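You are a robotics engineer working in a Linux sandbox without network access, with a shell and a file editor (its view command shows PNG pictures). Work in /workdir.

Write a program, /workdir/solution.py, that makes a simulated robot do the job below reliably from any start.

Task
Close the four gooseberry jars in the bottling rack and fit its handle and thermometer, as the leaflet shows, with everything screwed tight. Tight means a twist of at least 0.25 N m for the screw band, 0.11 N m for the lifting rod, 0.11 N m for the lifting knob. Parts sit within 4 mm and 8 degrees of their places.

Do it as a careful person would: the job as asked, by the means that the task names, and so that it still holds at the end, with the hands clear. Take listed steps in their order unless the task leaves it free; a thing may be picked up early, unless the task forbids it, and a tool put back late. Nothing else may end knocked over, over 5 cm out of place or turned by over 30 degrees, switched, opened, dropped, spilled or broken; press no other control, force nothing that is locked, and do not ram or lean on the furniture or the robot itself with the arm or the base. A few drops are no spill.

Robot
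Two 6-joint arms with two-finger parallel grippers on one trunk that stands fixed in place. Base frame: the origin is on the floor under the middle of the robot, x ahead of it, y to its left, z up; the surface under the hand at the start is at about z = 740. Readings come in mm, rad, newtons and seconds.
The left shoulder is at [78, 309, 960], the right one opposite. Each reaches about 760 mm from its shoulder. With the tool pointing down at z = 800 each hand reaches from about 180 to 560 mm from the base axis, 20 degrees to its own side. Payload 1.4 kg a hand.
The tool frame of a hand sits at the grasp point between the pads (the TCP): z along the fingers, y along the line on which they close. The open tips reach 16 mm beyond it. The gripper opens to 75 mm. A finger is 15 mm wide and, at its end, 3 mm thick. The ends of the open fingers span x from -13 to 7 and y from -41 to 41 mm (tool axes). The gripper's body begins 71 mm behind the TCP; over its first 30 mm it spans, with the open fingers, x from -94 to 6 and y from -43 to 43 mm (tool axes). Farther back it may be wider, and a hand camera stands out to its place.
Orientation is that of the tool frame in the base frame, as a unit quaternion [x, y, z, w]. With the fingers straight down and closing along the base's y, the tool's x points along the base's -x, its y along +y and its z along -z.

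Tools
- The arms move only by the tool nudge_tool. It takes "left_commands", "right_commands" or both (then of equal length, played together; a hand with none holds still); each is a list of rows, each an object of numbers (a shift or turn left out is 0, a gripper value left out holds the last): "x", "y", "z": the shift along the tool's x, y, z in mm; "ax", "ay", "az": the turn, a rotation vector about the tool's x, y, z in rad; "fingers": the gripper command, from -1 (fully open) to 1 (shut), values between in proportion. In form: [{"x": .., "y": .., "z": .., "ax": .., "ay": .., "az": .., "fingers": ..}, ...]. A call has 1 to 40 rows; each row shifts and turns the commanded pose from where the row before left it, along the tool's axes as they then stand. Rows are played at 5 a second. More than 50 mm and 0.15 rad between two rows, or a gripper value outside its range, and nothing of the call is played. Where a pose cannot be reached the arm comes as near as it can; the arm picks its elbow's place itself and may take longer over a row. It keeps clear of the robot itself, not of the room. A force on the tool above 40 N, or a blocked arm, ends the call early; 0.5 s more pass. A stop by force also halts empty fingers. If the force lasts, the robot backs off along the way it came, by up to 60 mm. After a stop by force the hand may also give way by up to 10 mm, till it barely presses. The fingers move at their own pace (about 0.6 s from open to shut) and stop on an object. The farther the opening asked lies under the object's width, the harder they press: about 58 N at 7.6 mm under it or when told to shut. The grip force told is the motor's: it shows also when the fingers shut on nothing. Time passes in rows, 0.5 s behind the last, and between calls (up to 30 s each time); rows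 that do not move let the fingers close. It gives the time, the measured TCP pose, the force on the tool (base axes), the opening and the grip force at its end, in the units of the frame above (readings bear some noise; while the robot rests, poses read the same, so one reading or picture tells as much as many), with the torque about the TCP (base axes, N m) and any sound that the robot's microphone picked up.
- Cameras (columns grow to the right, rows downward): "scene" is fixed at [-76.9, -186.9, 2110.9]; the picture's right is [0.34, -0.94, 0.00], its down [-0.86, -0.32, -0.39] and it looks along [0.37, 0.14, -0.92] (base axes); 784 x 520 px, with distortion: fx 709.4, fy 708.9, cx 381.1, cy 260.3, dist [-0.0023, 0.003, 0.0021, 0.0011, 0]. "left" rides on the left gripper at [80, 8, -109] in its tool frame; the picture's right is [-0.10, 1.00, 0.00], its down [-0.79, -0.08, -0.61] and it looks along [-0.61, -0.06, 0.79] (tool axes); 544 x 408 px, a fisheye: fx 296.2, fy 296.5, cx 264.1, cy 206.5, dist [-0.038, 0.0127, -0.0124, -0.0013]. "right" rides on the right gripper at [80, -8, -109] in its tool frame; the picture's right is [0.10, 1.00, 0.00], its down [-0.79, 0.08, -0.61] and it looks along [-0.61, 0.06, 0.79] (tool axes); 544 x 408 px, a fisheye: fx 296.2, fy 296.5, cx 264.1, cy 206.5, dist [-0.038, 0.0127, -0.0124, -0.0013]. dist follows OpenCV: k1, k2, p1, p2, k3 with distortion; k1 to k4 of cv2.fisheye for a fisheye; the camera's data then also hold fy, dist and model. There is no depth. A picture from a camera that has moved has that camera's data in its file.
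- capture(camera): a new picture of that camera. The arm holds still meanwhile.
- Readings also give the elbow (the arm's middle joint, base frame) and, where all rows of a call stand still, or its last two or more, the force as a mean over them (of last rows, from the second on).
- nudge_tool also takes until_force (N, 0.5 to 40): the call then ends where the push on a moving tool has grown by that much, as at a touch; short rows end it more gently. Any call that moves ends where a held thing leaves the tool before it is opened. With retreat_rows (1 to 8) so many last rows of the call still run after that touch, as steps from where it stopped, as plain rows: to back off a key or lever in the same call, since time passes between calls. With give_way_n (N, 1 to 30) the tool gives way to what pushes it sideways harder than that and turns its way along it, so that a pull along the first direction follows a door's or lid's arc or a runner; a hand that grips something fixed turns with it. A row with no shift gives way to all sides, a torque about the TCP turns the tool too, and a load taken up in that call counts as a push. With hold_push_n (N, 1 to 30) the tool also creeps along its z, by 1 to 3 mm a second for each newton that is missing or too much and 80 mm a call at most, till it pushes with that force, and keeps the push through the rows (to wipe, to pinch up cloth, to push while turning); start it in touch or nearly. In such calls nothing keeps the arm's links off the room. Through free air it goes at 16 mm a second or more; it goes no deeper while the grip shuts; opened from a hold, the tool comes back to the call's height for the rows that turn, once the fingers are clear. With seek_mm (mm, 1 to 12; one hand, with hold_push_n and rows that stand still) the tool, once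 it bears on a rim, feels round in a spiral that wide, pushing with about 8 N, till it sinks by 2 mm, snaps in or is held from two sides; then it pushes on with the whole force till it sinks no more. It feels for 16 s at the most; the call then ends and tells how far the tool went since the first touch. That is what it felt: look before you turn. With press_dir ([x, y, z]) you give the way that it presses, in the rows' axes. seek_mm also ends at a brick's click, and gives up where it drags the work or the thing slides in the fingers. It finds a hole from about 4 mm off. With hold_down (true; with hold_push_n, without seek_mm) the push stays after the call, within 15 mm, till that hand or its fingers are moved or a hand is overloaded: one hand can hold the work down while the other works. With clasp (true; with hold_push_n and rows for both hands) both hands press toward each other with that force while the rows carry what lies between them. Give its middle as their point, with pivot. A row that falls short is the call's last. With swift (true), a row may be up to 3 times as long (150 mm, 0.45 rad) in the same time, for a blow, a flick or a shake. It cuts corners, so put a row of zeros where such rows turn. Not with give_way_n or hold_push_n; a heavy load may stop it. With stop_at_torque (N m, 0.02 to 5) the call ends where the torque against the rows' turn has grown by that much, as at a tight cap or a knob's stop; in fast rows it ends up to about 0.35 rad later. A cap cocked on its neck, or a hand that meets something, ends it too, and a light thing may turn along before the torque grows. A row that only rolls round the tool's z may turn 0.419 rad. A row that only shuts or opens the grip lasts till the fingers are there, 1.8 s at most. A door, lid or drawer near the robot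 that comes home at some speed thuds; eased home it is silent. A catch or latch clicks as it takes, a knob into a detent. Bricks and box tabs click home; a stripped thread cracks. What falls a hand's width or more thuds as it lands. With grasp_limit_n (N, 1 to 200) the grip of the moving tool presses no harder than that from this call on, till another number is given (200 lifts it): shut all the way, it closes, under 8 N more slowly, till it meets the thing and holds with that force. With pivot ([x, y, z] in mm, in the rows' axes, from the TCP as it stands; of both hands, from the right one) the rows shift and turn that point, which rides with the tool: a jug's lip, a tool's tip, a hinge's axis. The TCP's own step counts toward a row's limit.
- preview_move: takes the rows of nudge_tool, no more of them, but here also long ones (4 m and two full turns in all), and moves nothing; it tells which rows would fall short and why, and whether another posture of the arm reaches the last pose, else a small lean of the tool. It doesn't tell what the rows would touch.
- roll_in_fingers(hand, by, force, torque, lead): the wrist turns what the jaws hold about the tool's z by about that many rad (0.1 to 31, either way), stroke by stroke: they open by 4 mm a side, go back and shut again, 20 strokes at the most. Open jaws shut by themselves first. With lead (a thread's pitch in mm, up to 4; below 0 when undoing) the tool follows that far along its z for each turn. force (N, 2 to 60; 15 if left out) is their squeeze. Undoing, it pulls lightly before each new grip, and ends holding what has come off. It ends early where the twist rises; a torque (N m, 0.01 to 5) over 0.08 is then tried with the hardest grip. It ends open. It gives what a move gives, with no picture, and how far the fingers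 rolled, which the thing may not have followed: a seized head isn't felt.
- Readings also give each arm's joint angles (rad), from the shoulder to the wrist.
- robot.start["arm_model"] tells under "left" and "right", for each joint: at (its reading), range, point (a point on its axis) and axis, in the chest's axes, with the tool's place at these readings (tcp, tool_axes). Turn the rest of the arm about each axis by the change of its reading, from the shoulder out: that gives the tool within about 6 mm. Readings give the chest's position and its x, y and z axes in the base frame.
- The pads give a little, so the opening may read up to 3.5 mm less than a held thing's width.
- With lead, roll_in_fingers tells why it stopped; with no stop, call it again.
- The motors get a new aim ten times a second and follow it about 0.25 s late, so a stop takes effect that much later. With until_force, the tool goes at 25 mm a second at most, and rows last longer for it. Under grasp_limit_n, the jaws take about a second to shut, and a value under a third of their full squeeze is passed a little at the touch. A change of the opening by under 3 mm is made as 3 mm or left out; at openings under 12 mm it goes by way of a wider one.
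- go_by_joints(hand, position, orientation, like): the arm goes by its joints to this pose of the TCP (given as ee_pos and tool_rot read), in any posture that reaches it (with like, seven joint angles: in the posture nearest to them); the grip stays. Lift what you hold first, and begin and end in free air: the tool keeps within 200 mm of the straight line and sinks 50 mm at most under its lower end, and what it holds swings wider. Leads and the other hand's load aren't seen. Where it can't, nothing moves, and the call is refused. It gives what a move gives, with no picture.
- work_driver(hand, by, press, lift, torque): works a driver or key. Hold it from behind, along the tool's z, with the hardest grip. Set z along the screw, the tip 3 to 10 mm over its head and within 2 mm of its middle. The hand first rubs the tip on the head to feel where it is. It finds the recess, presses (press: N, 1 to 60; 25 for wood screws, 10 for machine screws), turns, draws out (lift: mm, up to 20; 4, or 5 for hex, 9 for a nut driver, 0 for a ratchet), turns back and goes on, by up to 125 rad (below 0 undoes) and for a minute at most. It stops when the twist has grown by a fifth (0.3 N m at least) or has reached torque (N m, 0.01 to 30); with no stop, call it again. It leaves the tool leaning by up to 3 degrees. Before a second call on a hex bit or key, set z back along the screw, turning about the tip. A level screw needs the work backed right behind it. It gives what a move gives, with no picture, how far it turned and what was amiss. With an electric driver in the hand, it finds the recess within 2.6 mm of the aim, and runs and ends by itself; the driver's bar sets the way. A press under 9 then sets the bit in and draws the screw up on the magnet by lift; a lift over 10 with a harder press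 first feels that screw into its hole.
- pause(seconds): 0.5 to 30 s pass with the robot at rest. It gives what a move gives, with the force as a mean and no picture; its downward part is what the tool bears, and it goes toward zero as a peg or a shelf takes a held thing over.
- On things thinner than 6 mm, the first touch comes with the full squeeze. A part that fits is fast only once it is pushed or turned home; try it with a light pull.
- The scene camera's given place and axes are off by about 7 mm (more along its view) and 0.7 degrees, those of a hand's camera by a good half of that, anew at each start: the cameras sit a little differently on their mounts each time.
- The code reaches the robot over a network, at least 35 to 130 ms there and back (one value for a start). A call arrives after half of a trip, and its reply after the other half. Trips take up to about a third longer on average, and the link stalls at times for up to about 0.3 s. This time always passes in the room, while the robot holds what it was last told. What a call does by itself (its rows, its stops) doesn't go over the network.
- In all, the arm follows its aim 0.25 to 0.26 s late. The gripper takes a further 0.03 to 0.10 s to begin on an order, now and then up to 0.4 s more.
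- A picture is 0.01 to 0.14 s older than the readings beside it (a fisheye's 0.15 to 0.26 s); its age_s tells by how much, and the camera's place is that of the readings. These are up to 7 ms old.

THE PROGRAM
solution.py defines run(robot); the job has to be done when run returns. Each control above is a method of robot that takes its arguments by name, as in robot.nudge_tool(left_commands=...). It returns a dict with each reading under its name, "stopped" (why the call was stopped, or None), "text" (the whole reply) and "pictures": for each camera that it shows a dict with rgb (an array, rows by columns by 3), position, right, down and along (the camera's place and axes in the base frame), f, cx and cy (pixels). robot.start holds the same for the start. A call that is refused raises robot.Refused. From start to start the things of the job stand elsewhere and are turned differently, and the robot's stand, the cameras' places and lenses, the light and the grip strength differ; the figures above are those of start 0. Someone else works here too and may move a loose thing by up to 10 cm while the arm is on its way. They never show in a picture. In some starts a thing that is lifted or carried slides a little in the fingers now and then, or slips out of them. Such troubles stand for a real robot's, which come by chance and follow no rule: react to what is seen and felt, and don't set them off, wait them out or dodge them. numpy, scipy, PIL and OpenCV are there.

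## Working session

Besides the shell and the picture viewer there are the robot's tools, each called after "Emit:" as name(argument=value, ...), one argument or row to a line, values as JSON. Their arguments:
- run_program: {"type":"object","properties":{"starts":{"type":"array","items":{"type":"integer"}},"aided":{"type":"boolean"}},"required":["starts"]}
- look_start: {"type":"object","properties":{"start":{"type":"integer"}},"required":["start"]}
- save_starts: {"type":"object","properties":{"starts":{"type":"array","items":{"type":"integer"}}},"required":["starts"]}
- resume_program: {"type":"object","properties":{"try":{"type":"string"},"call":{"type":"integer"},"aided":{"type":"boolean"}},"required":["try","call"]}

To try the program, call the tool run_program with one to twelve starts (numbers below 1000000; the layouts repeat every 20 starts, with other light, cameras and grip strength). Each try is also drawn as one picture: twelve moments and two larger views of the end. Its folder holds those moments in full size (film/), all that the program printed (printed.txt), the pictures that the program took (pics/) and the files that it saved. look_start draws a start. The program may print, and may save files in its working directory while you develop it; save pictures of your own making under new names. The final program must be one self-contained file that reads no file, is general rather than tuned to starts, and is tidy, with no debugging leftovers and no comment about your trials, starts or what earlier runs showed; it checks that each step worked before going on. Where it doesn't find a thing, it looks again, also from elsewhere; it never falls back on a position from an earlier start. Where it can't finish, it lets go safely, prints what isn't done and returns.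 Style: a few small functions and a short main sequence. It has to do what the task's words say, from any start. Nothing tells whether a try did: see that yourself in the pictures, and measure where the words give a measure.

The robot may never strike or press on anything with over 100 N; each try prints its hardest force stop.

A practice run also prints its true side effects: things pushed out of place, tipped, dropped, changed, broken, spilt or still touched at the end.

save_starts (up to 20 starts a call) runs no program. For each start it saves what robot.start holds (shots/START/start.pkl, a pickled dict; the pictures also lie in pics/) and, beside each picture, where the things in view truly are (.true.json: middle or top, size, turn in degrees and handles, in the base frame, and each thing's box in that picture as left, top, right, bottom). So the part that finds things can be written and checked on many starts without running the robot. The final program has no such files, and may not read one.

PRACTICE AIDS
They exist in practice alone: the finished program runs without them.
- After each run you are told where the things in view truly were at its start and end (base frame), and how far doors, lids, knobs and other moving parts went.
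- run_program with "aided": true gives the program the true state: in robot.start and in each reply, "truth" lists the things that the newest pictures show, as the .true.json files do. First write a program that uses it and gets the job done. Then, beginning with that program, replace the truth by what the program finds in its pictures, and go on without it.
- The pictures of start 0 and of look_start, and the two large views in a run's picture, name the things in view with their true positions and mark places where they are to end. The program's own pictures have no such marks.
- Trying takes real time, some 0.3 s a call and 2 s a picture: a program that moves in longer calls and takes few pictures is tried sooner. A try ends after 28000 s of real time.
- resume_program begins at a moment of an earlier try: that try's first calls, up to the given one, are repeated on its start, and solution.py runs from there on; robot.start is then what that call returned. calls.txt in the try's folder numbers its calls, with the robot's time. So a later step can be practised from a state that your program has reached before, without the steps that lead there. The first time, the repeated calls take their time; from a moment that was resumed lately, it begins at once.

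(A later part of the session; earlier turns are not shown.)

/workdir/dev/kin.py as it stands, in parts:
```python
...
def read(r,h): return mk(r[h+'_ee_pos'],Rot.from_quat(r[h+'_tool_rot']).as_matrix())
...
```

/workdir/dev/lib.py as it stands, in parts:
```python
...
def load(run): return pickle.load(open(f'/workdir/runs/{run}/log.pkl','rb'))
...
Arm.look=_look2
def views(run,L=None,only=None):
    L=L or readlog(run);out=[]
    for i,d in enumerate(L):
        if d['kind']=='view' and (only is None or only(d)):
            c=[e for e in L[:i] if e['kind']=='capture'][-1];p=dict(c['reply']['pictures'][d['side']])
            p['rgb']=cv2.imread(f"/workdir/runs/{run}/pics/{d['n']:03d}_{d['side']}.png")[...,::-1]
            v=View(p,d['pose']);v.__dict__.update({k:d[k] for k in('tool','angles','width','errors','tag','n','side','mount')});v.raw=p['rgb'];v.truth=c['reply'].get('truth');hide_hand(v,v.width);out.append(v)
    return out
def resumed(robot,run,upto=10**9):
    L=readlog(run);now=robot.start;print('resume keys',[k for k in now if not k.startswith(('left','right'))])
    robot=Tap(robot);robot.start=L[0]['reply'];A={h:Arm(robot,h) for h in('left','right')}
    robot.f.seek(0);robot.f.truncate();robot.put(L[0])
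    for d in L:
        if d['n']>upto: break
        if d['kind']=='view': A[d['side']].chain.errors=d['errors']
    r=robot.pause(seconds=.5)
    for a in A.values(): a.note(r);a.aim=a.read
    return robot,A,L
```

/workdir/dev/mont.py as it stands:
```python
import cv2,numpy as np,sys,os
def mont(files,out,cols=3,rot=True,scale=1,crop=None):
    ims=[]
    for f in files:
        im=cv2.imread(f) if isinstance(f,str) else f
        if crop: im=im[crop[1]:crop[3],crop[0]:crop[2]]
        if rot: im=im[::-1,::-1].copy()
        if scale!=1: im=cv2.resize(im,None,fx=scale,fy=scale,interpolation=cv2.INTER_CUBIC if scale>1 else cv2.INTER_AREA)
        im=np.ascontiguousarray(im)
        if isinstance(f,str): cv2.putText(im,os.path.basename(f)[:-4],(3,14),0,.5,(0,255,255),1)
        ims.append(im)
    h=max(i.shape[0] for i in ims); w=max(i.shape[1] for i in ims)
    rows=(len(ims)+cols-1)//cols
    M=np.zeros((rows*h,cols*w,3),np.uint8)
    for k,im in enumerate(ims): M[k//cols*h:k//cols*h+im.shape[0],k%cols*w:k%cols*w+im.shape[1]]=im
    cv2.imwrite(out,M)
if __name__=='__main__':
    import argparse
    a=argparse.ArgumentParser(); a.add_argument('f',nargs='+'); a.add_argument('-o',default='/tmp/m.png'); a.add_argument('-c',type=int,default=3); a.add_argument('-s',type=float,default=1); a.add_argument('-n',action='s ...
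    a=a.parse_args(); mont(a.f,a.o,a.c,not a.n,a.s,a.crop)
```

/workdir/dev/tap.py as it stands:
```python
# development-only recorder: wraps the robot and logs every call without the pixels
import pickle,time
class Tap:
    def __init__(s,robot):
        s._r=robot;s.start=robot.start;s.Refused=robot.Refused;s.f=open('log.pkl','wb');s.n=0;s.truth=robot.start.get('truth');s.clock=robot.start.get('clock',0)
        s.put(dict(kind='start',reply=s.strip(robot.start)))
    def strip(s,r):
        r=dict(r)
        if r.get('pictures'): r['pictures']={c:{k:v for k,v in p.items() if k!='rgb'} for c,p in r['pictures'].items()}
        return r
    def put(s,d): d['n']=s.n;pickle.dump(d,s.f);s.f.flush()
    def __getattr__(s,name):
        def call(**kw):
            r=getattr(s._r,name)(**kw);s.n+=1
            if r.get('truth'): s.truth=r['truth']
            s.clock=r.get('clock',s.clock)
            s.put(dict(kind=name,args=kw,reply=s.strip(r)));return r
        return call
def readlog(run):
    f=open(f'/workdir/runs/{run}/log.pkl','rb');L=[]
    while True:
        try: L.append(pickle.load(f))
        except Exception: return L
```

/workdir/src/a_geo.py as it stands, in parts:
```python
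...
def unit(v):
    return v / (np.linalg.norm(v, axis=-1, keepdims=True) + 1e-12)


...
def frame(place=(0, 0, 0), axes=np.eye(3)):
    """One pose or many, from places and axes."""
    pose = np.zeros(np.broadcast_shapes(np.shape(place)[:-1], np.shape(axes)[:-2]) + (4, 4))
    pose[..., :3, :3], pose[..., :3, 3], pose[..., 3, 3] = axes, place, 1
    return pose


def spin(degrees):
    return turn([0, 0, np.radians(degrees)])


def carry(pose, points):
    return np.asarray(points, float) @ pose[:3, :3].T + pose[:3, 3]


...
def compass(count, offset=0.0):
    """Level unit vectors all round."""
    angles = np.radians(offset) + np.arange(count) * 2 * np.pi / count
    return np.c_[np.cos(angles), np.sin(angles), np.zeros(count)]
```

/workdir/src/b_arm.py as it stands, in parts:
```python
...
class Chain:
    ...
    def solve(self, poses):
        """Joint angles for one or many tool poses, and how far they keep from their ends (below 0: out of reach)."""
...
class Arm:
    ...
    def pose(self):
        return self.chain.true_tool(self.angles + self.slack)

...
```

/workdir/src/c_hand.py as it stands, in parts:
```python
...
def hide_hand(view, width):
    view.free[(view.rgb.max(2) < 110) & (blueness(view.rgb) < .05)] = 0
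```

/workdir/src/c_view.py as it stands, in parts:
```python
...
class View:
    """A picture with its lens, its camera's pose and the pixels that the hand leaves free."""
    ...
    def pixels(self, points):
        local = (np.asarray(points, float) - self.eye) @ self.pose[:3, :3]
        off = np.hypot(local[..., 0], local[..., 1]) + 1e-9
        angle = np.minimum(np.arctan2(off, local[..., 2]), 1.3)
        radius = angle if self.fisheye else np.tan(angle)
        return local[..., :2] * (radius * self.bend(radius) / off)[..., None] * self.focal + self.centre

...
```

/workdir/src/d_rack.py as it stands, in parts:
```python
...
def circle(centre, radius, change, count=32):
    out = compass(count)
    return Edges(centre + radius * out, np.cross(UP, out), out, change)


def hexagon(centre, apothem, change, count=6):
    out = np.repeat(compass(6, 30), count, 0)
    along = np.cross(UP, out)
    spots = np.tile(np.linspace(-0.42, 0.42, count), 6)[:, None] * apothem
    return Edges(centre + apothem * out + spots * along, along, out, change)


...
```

```bash
cd /workdir; head -30 runs/006_start18/calls.txt; python - <<'E'
import re
s=open('/workdir/dev/lib.py').read()
old=s[s.index("def views("):s.index("def resumed(")]
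new='''def picfiles(run):
    return [f for f in sorted(glob.glob(f'/workdir/runs/{run}/pics/*.png'),key=lambda f:int(os.path.basename(f).split('_')[0])) if not os.path.basename(f).startswith('000')]
def views(run,L=None,only=None):
    L=L or readlog(run);out=[];files=picfiles(run);k=-1
    ncap=sum(d['kind']=='capture' for d in L);files=files[len(files)-ncap:]
    for i,d in enumerate(L):
        if d['kind']=='capture': k+=1;c=d
        if d['kind']=='view' and (only is None or only(d)):
            p=dict(c['reply']['pictures'][d['side']]);assert d['side'] in files[k],(files[k],d['side'])
            p['rgb']=cv2.imread(files[k])[...,::-1]
            v=View(p,d['pose']);v.__dict__.update({k:d[k] for k in('tool','angles','width','errors','tag','n','side','mount')});v.file=files[k];v.raw=p['rgb'];v.truth=c['reply'].get('truth');hide_hand(v,v.width);out.append(v)
    return out
'''
open('/workdir/dev/lib.py','w').write(s.replace(old,new))
E
python dev/mont.py runs/006_start18/pics/06[2479]_right.png -c 2 -s 1.6 -o /tmp/m.png
```

```text
1 1.6 s nudge_tool
2 4.2 s nudge_tool
3 4.3 s capture
4 8.6 s nudge_tool
5 8.7 s capture
6 14.1 s nudge_tool
7 14.2 s capture
8 22.2 s nudge_tool
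9 22.3 s capture
10 25.8 s nudge_tool
11 25.9 s capture
12 33.0 s nudge_tool
13 33.1 s capture
14 40.2 s nudge_tool
15 40.3 s capture
16 46.1 s nudge_tool
17 46.2 s capture
18 49.5 s nudge_tool
19 49.6 s capture
20 57.2 s nudge_tool
21 57.3 s capture
22 59.8 s nudge_tool
23 59.9 s capture
24 65.7 s nudge_tool
25 70.0 s nudge_tool
26 70.1 s capture
27 76.0 s nudge_tool
28 76.1 s capture
29 84.5 s nudge_tool
30 84.7 s capture
```

View /tmp/m.png

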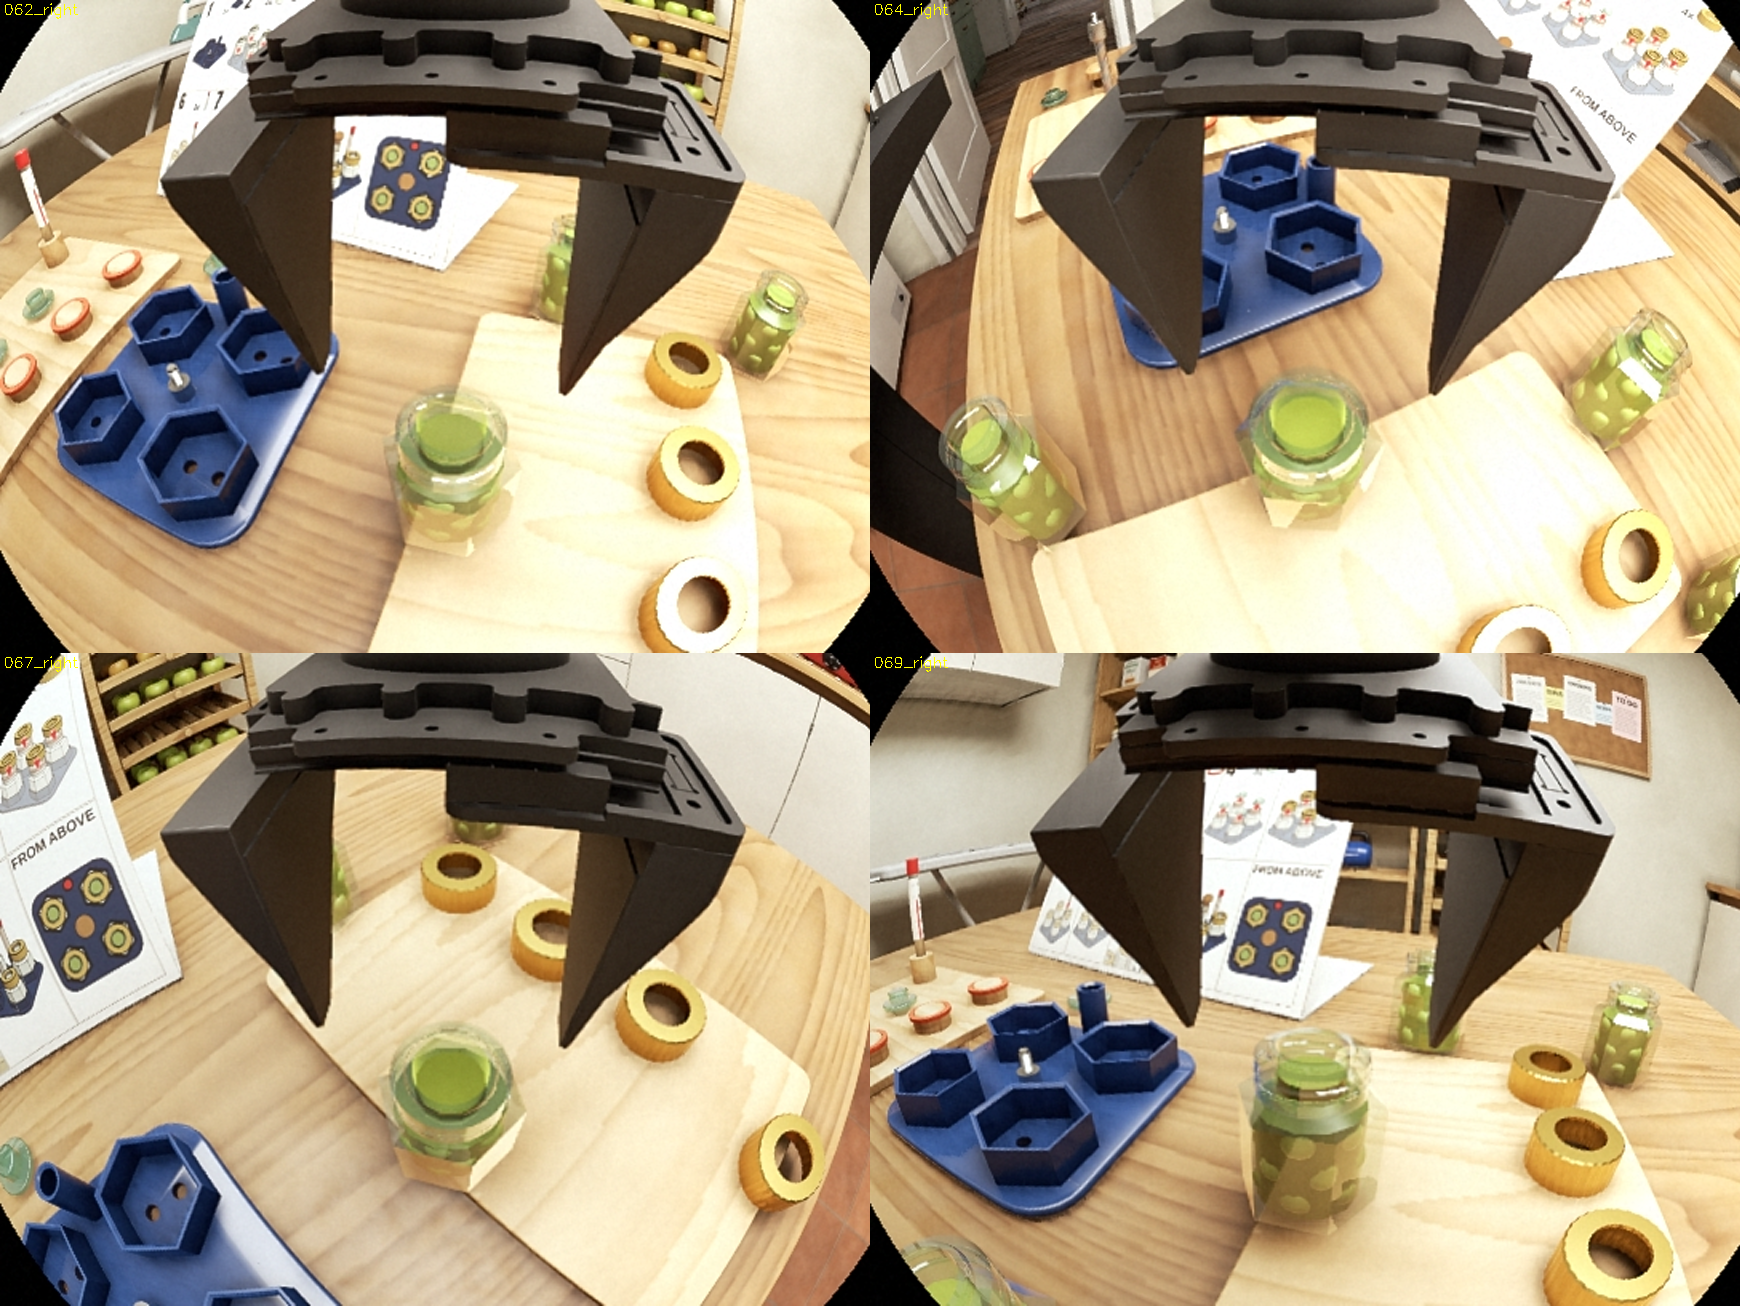

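```bash
cd /workdir; cat >> dev/lib.py <<'E'
class Zoom:
    """upright pinhole crop of a view about a 3D point; half = half width in mm at the point"""
    def __init__(s,v,point,half=45,size=560,gamma=1,up=UP):
        point=np.asarray(point,float);z=unit(point-v.eye);x=np.cross(z,up)
        if np.linalg.norm(x)<.15: x=-v.pose[:3,0]-z*(z@-v.pose[:3,0])
        x=unit(x);y=np.cross(z,x);s.R=np.c_[x,y,z];s.eye=v.eye;s.f=size/2/half*np.linalg.norm(point-v.eye);s.c=size/2;s.v=v
        g=np.stack(np.meshgrid(np.arange(size),np.arange(size)),-1)
        px=v.pixels(s.eye+s.rays(g)*100)
        im=cv2.remap(np.ascontiguousarray(v.raw),np.float32(px),None,cv2.INTER_CUBIC)
        if gamma!=1: im=np.uint8(255*(im/255.)**gamma)
        s.im=np.ascontiguousarray(im[...,::-1])
    def rays(s,g):
        g=np.asarray(g,float);return unit(np.concatenate([(g-s.c)/s.f,np.ones(g.shape[:-1]+(1,))],-1))@s.R.T
    def px(s,P):
        l=(np.asarray(P,float)-s.eye)@s.R;return l[...,:2]/l[...,2:]*s.f+s.c
    def dots(s,P,col=(0,0,255),r=1):
        for p in s.px(np.reshape(P,(-1,3))):
            if np.abs(p).max()<5000: cv2.circle(s.im,tuple(np.round(p*16).astype(int).tolist()),int(r*16),col,-1,cv2.LINE_AA,4)
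        return s
    def ring(s,pose,r,z,col=(0,0,255),n=36): return s.dots(carry(pose,compass(n)*r+z*UP),col)
    def text(s,t): cv2.putText(s.im,str(t),(3,14),0,.5,(0,0,255),1);return s
def show(zs,cols=3,out='/tmp/m.png'): mont([z.im if hasattr(z,'im') else z for z in zs],out,cols,False)
def tri(eyes,rays):
    A=sum(np.eye(3)-np.outer(r,r) for r in rays);b=sum((np.eye(3)-np.outer(r,r))@e for e,r in zip(eyes,rays));P=np.linalg.solve(A,b)
    return P,[np.linalg.norm(np.cross(P-e,r)) for e,r in zip(eyes,rays)]
E
cat > /tmp/a.py <<'E'
import sys;sys.path.insert(0,'/workdir/dev')
from lib import *
V=views('006_start18',only=lambda d:d['tag']=='jar')
for t in V[0].truth or []: print(t)
show([Zoom(v,[451,-212,790],55,700,1.6) for v in V],2)
E
python /tmp/a.py; python -c "
import json
for t in json.load(open('/workdir/shots/18/pics/000_scene.true.json')): print(t)" 2>&1 | head -30
```

```text
time_s
things
```

View /tmp/m.png

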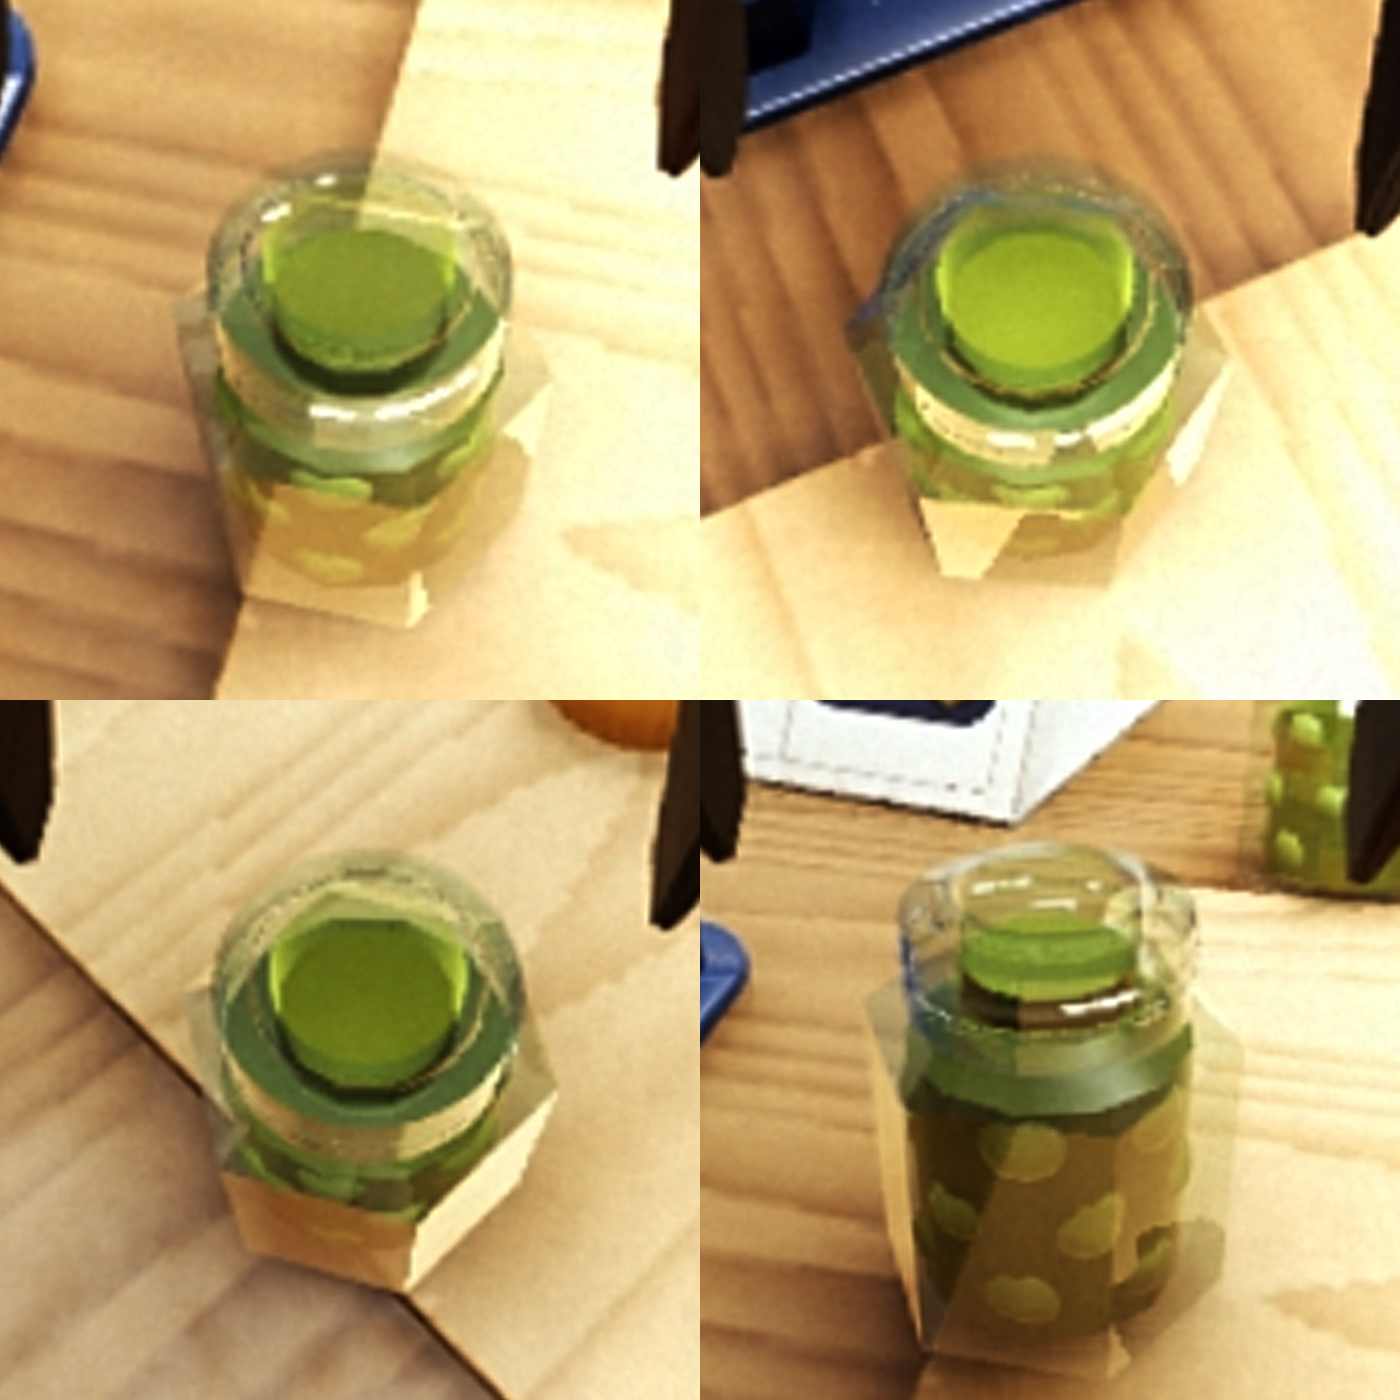

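```bash
cd /workdir; python -c "
import json
for t in json.load(open('/workdir/shots/18/pics/000_scene.true.json'))['things']: print(t)"; cat > /tmp/a.py <<'E'
import sys;sys.path.insert(0,'/workdir/dev')
from lib import *
V=views('006_start18',only=lambda d:d['tag']=='jar')
Z=[Zoom(v,[451,-212,790],55,700,1.6) for v in V]
pts=[(360,287),(1037-700,293),(368,990-700),(1047-700,948-700)]
P,res=tri([z.eye for z in Z],[z.rays(p) for z,p in zip(Z,pts)]);print(P,res)
T=frame([P[0],P[1],750],spin(1))
for z in Z:
    z.ring(T,22,73).ring(T,14,73,(255,0,0)).ring(T,13.5,P[2]-750,(0,0,0)).ring(T,22,48,(255,0,255))
    for h in (0,50): z.dots(carry(T,hexagon(h*UP,26,WARM).points@spin(30).T),(255,255,0))
show(Z,2)
E
python /tmp/a.py
```

```text
{'name': 'bottling rack', 'centre': [467.0, -28.0, 765.0], 'size': [176.0, 180.0, 50.0], 'yaw': -88.0, 'tilt': 0, 'foot_top_z': [740.0, 790.0], 'box': [321, 192, 441, 308]}
{'name': 'gooseberry jar', 'centre': [308.0, -170.0, 781.0], 'size': [52.0, 60.0, 73.0], 'yaw': 126.0, 'tilt': 11, 'foot_top_z': [738.0, 824.0], 'box': [480, 241, 514, 274]}
{'name': 'rubber ring', 'centre': [335.0, 135.0, 764.0], 'size': [44.0, 44.0, 4.0], 'yaw': -90.0, 'tilt': 0, 'foot_top_z': [762.0, 765.0], 'box': [349, 346, 374, 371]}
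{'name': 'glass lid', 'centre': [329.0, 376.0, 751.0], 'size': [43.0, 43.0, 22.0], 'yaw': 54.0, 'tilt': 0, 'foot_top_z': [740.0, 762.0], 'box': [246, 440, 271, 467]}
{'name': 'gooseberry jar', 'centre': [449.0, -213.0, 786.0], 'size': [52.0, 60.0, 73.0], 'yaw': 1.0, 'tilt': 0, 'foot_top_z': [750.0, 823.0], 'box': [445, 170, 479, 208]}
{'name': 'rubber ring', 'centre': [410.0, 135.0, 764.0], 'size': [44.0, 44.0, 4.0], 'yaw': -90.0, 'tilt': 0, 'foot_top_z': [762.0, 765.0], 'box': [321, 314, 346, 339]}
{'name': 'glass lid', 'centre': [410.0, 210.0, 761.0], 'size': [43.0, 43.0, 22.0], 'yaw': -90.0, 'tilt': 0, 'foot_top_z': [750.0, 772.0], 'box': [290, 342, 314, 366]}
{'name': 'gooseberry jar', 'centre': [621.0, -414.0, 776.0], 'size': [52.0, 60.0, 73.0], 'yaw': 101.0, 'tilt': 0, 'foot_top_z': [740.0, 813.0], 'box': [460, 48, 490, 89]}
{'name': 'rubber ring', 'centre': [485.0, 135.0, 764.0], 'size': [44.0, 44.0, 4.0], 'yaw': -90.0, 'tilt': 0, 'foot_top_z': [762.0, 765.0], 'box': [296, 284, 320, 308]}
{'name': 'glass lid', 'centre': [485.0, 210.0, 761.0], 'size': [43.0, 43.0, 22.0], 'yaw': -90.0, 'tilt': 0, 'foot_top_z': [750.0, 772.0], 'box': [264, 311, 288, 334]}
{'name': 'gooseberry jar', 'centre': [627.0, -257.0, 782.0], 'size': [52.0, 60.0, 73.0], 'yaw': 138.0, 'tilt': 14, 'foot_top_z': [737.0, 826.0], 'box': [400, 90, 432, 132]}
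{'name': 'rubber ring', 'centre': [560.0, 135.0, 764.0], 'size': [44.0, 44.0, 4.0], 'yaw': -90.0, 'tilt': 0, 'foot_top_z': [762.0, 765.0], 'box': [270, 254, 294, 277]}
{'name': 'glass lid', 'centre': [604.0, 34.0, 751.0], 'size': [43.0, 43.0, 22.0], 'yaw': -110.0, 'tilt': 0, 'foot_top_z': [740.0, 762.0], 'box': [299, 206, 321, 227]}
{'name': 'bottling thermometer', 'centre': [560.0, 285.0, 821.0], 'size': [17.0, 17.0, 143.0], 'yaw': -90.0, 'tilt': 0, 'foot_top_z': [750.0, 893.0], 'box': [190, 302, 220, 322]}
{'name': 'screw band', 'centre': [299.0, -315.0, 760.0], 'size': [52.0, 52.0, 21.0], 'yaw': -4.0, 'tilt': 0, 'foot_top_z': [750.0, 771.0], 'box': [538, 202, 568, 230]}
{'name': 'screw band', 'centre': [410.0, -342.0, 760.0], 'size': [52.0, 52.0, 21.0], 'yaw': -89.0, 'tilt': 0, 'foot_top_z': [750.0, 771.0]}
[ 448.93 -213.    810.89] [np.float64(0.9789701128757491), np.float64(1.3228716137495309), np.float64(1.2005913929359655), np.float64(1.476028662857661)]
```

View /tmp/m.png

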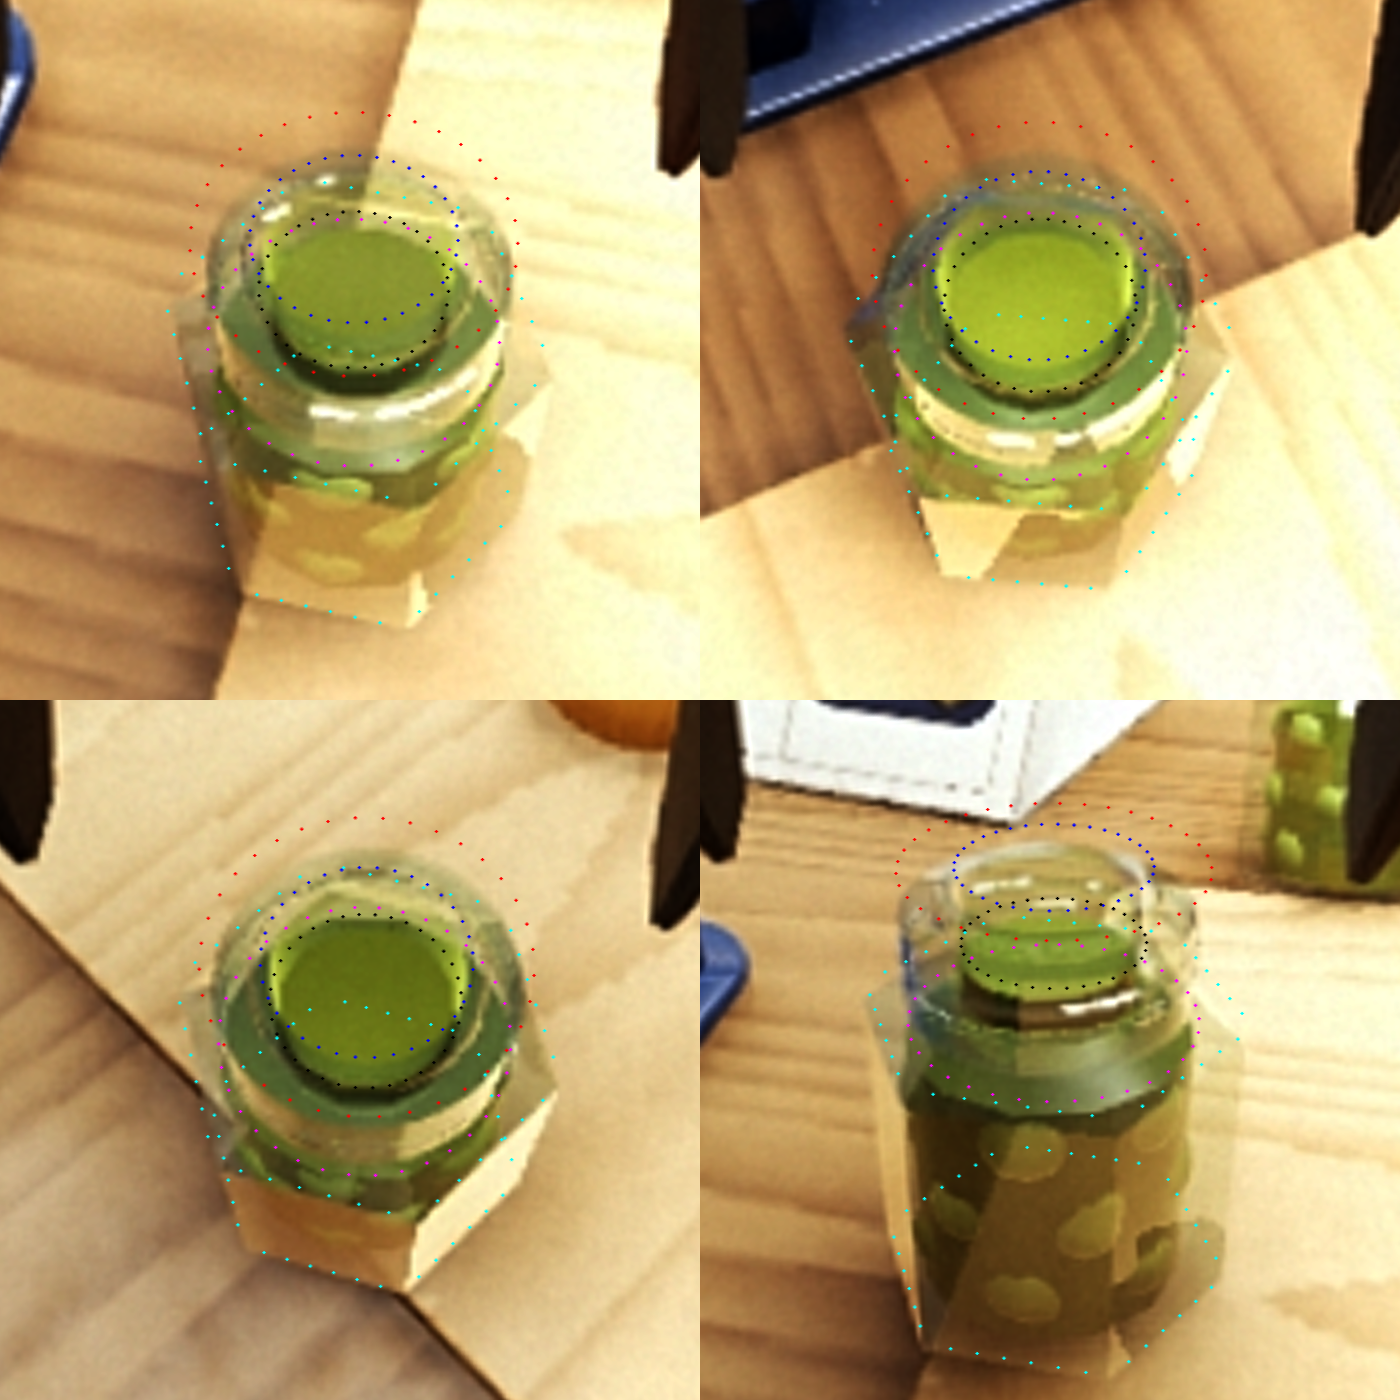

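```bash
cd /workdir; cat > /tmp/a.py <<'E'
import sys;sys.path.insert(0,'/workdir/dev')
from lib import *
V=views('007_start18');B=views('006_start18',only=lambda d:d['tag']=='band')
Z=[Zoom(v,[410,135,760],35,520,1.4) for v in V if v.tag=='ring']
Z+=[Zoom(v,[485,210,760],35,520,1.4) for v in V if v.tag=='lid']
Z+=[Zoom(v,[410,-342,760],35,520,1.4) for v in B]
show(Z,3)
E
python /tmp/a.py
```

```text
(no output)
```

View /tmp/m.png

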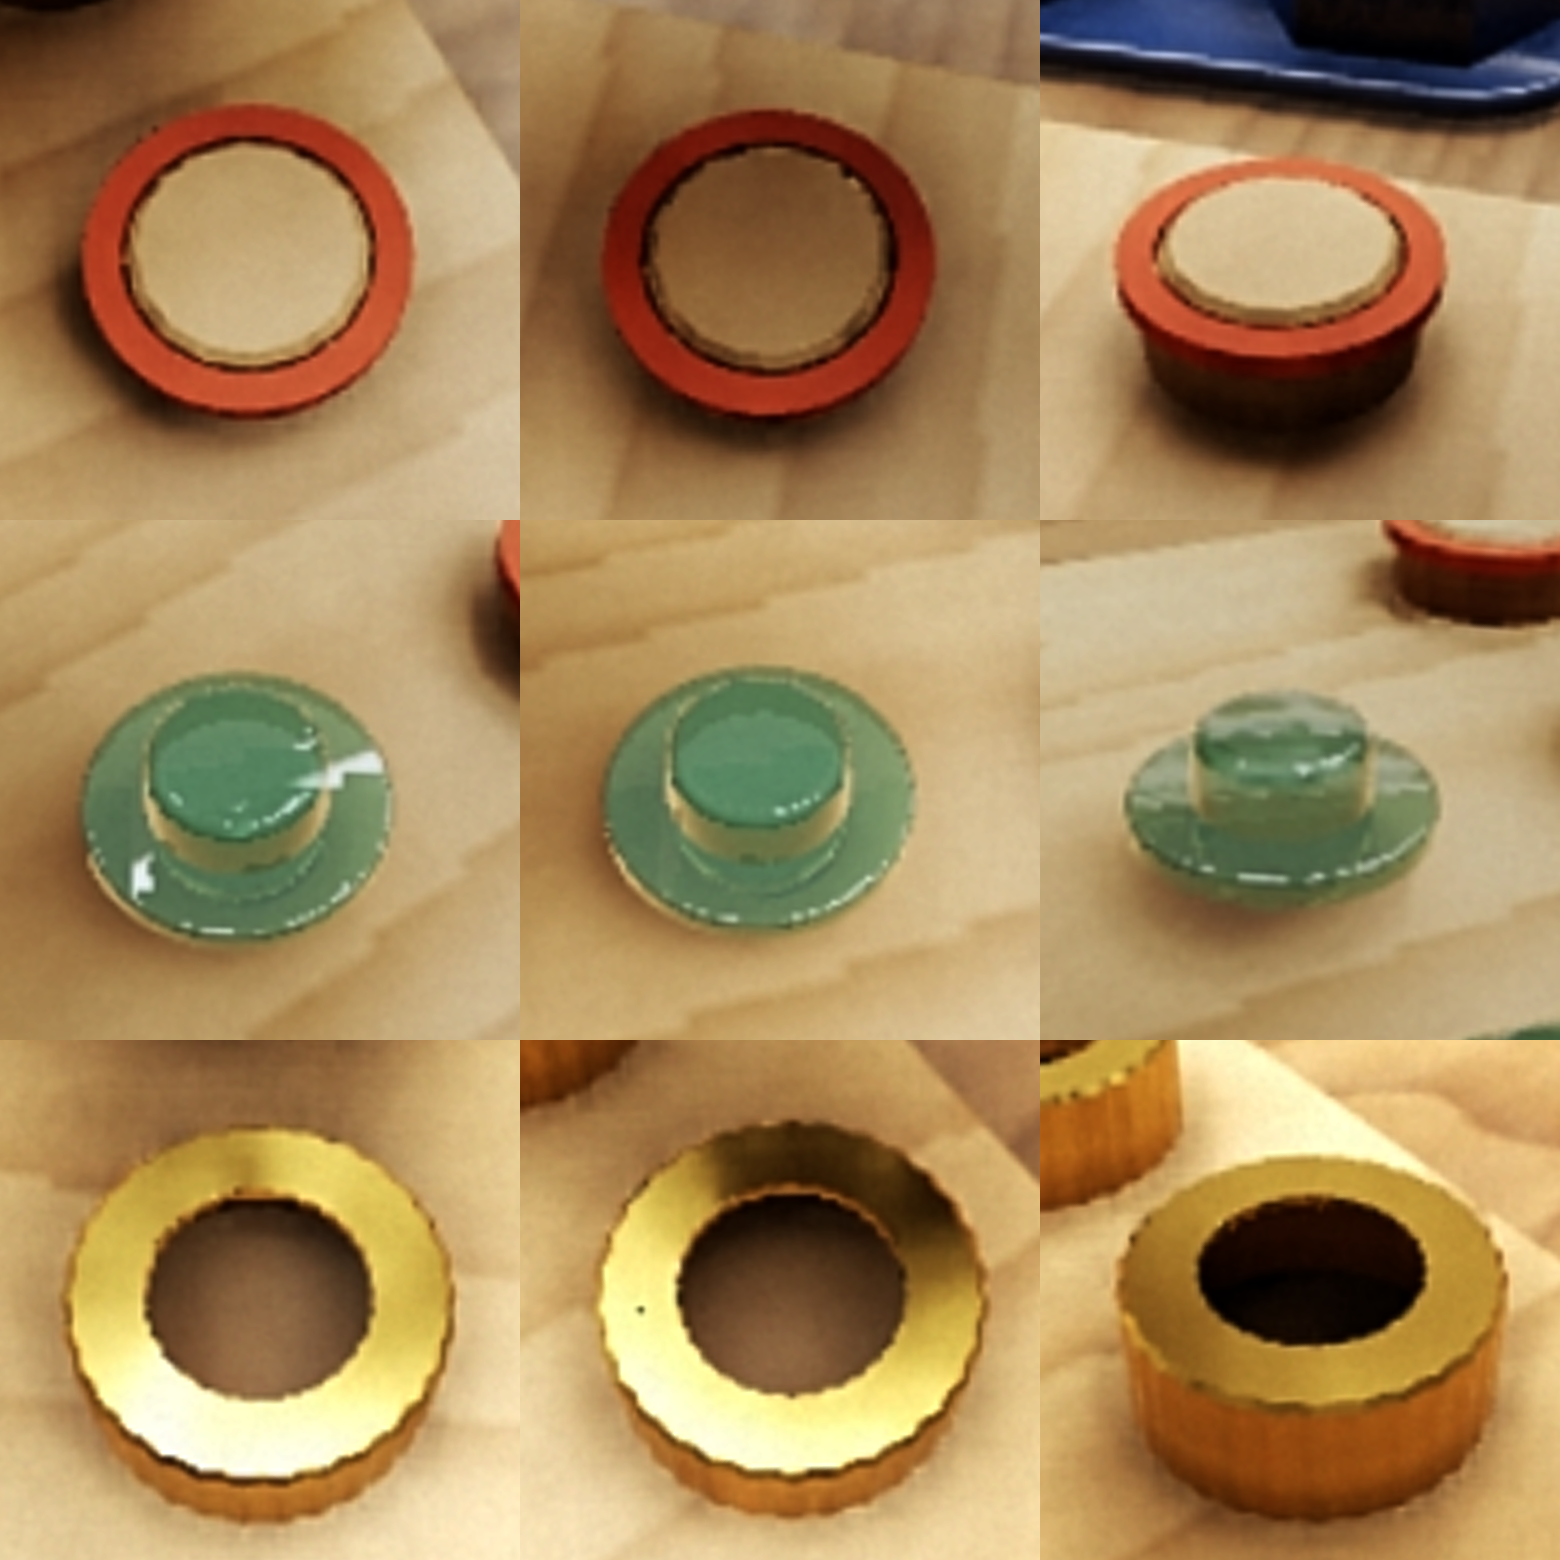

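```bash
cd /workdir; cat > /tmp/a.py <<'E'
import sys;sys.path.insert(0,'/workdir/dev')
from lib import *
V=views('007_start18')
Z=[Zoom(v,[400,412,755],40,400,1.2) for v in V if v.tag=='knob']
Z+=[Zoom(v,[410,300,815],70,400,1.2) for v in V if v.tag=='rod']
Z+=[Zoom(v,[560,285,825],80,400,1.2) for v in V if v.tag=='thermo']
Z+=[Zoom(v,[467,-28,755],30,400,.8) for v in V if v.tag=='rack']
show(Z,4)
E
python /tmp/a.py
```

```text
(no output)
```

View /tmp/m.png

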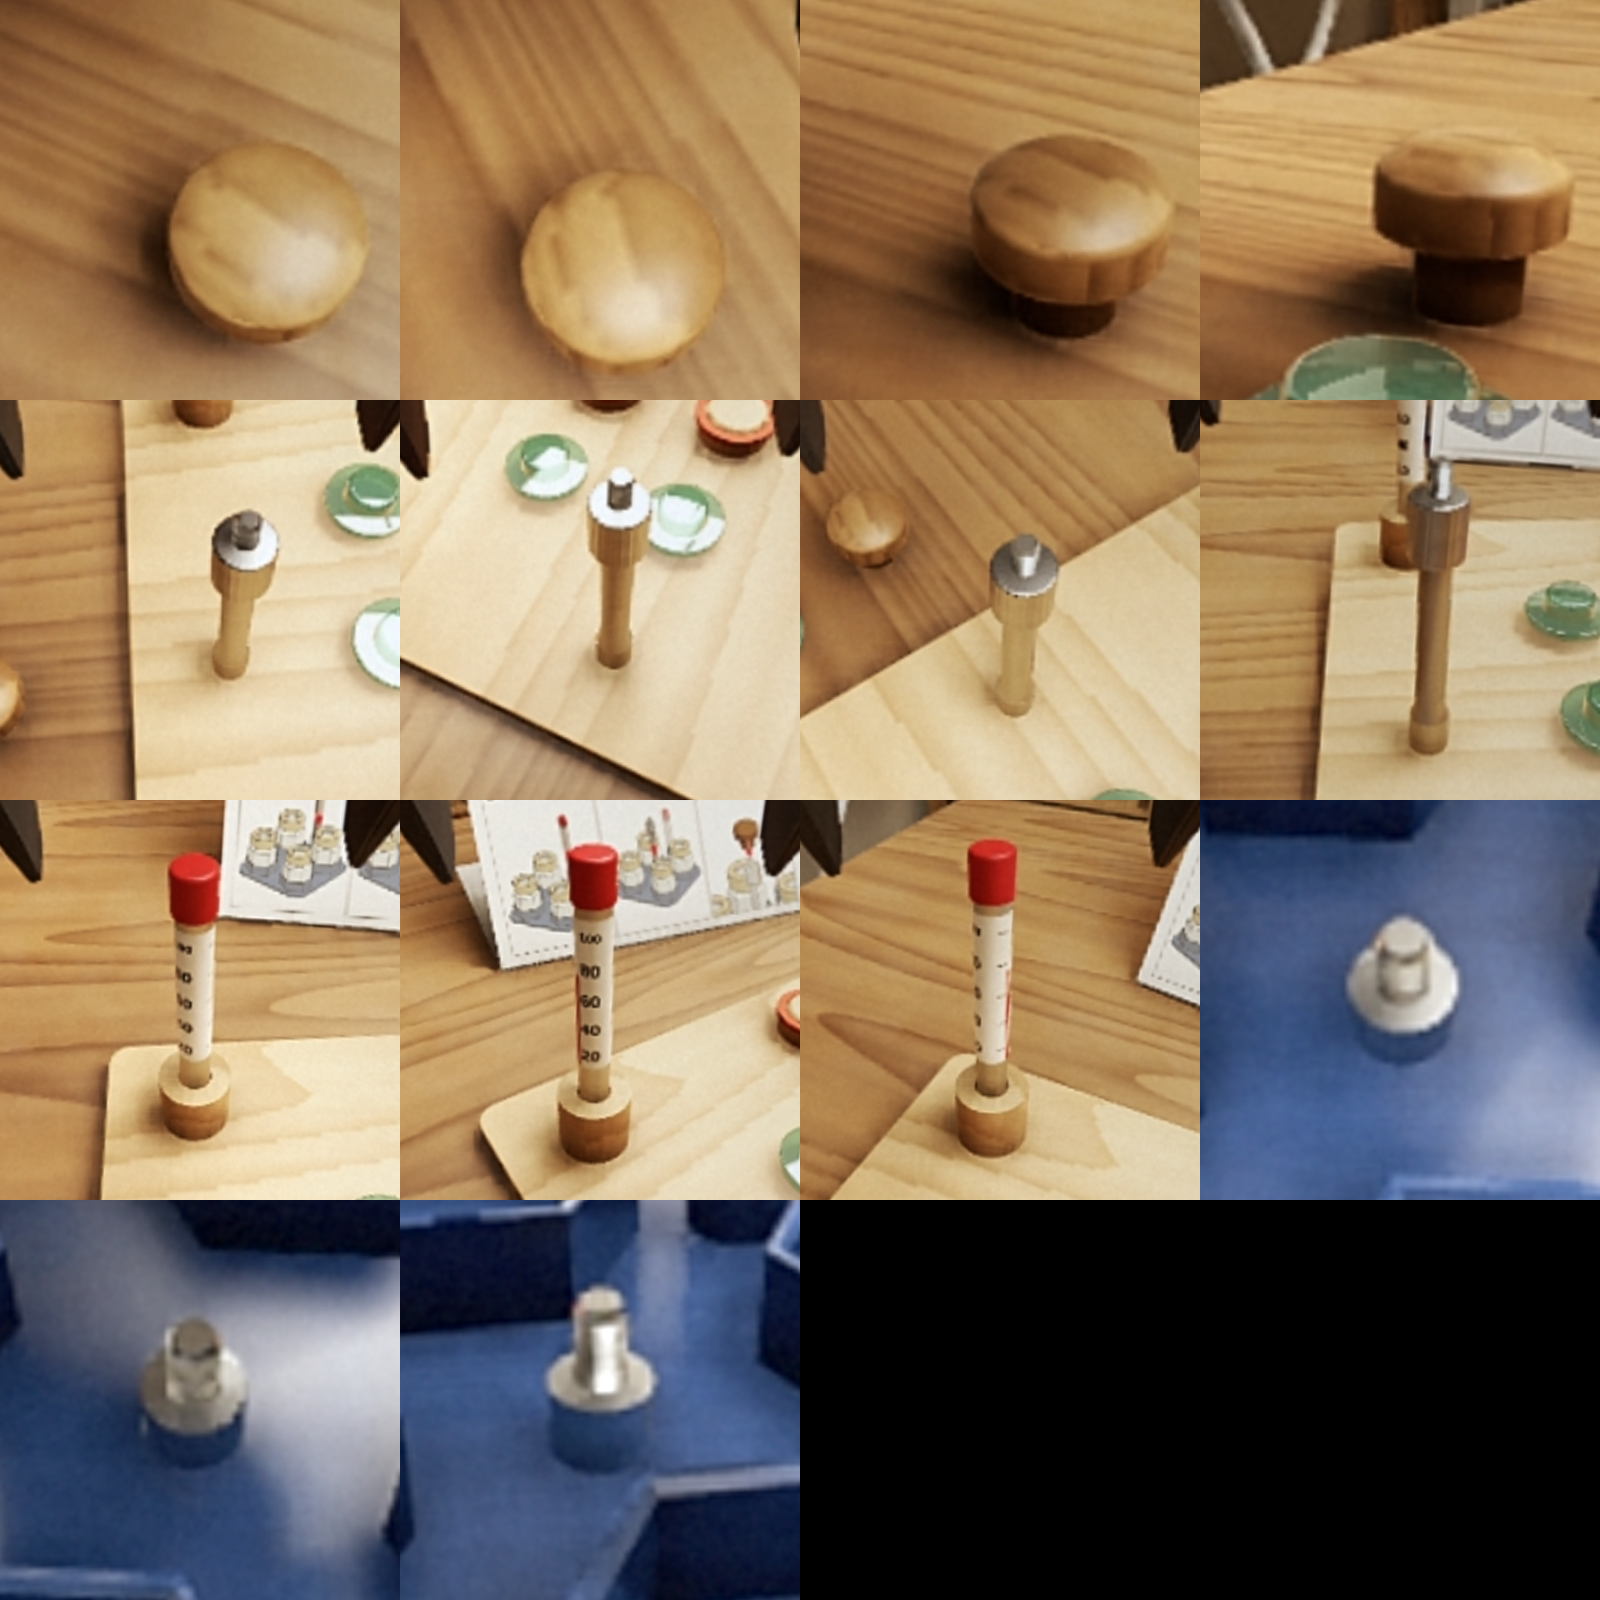

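```bash
cd /workdir; cat > /tmp/a.py <<'E'
import sys;sys.path.insert(0,'/workdir/dev')
from lib import *
V=views('007_start18')
K=[Zoom(v,[400,412,755],40,400,1.2) for v in V if v.tag=='knob']
R=[Zoom(v,[410,300,815],70,400,1.2) for v in V if v.tag=='rod']
T=[Zoom(v,[560,285,825],80,400,1.2) for v in V if v.tag=='thermo']
S=[Zoom(v,[467,-28,755],30,400,.8) for v in V if v.tag=='rack']
def t(name,Z,pts):
    Z=[z for z,p in zip(Z,pts) if p];pts=[p for p in pts if p]
    P,res=tri([z.eye for z in Z],[z.rays((p[0]%400,p[1]%400)) for z,p in zip(Z,pts)]);print(name,P,np.array(res));return P
k=t('knob rim',K,[(268,237),(623,266),(1071,200),(1474,173)])
r=t('rod tip',R,[(249,520),(621,474),(1026,543),(1441,461)])
r2=t('rod collar',R,[(245,544),(619,503),(1024,566),(1438,497)])
r3=t('rod foot',R,[(231,663),(613,655),(1014,699),(1428,741)])
th=t('thermo top',T,[(195,868),(593,856),(993,850)])
th2=t('holder top',T,[(195,1080),(594,1095),(992,1085)])
s=t('stud top',S,[(1402,940),(194,1340),(601,1303)])
s2=t('stud collar',S,[(1403,984),(194,1388),(602,1381)])
K=[Zoom(v,k-[0,0,10],30,500,1.) for v in V if v.tag=='knob'][2:]
for z in K:
    F=frame([k[0],k[1],740]);z.ring(F,20,k[2]-740).ring(F,20,18).ring(F,11,0).ring(F,.1,33)
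R=[Zoom(v,r2-[0,0,5],30,500,1.) for v in V if v.tag=='rod'][1::2]
F=frame([r2[0],r2[1],750])
for z in R: z.ring(F,4,r[2]-750,n=12).ring(F,10,r2[2]-750).ring(F,10,r2[2]-772)
R2=[Zoom(v,r3+[0,0,15],30,500,1.) for v in V if v.tag=='rod'][3:]
for z in R2: z.ring(F,8,0).ring(F,8,14).ring(F,6,30)
F=frame([th[0],th[1],750])
T=[Zoom(v,p,30,500,1.) for v in V if v.tag=='thermo' for p in (th-[0,0,10],th2)][2:4]
for z in T: z.ring(F,8.5,143).ring(F,8.5,125).ring(F,6.5,110).ring(F,15,th2[2]-750).ring(F,15,0).ring(F,6.5,35)
S=[Zoom(v,s2,20,500,1.) for v in V if v.tag=='rack'][1:]
F=frame([s2[0],s2[1],740])
for z in S: z.ring(F,4,s[2]-740).ring(F,8,s2[2]-740).ring(F,8,4.6)
show(K+R+R2+T+S,3)
E
python /tmp/a.py
```

```text
knob rim [396.07 395.17 763.72] [0.84 0.32 0.2  0.7 ]
rod tip [409.68 286.73 867.07] [0.34 0.8  0.11 0.81]
rod collar [409.61 287.24 854.58] [0.72 0.55 0.14 0.7 ]
rod foot [409.28 287.6  745.7 ] [1.52 0.46 0.29 1.04]
thermo top [560.01 287.36 886.65] [0.75 0.65 0.68]
holder top [558.44 288.45 775.31] [1.54 0.78 1.48]
stud top [467.92 -27.64 771.42] [0.13 0.21 0.2 ]
stud collar [468.29 -27.61 757.43] [0.12 0.27 0.18]
```

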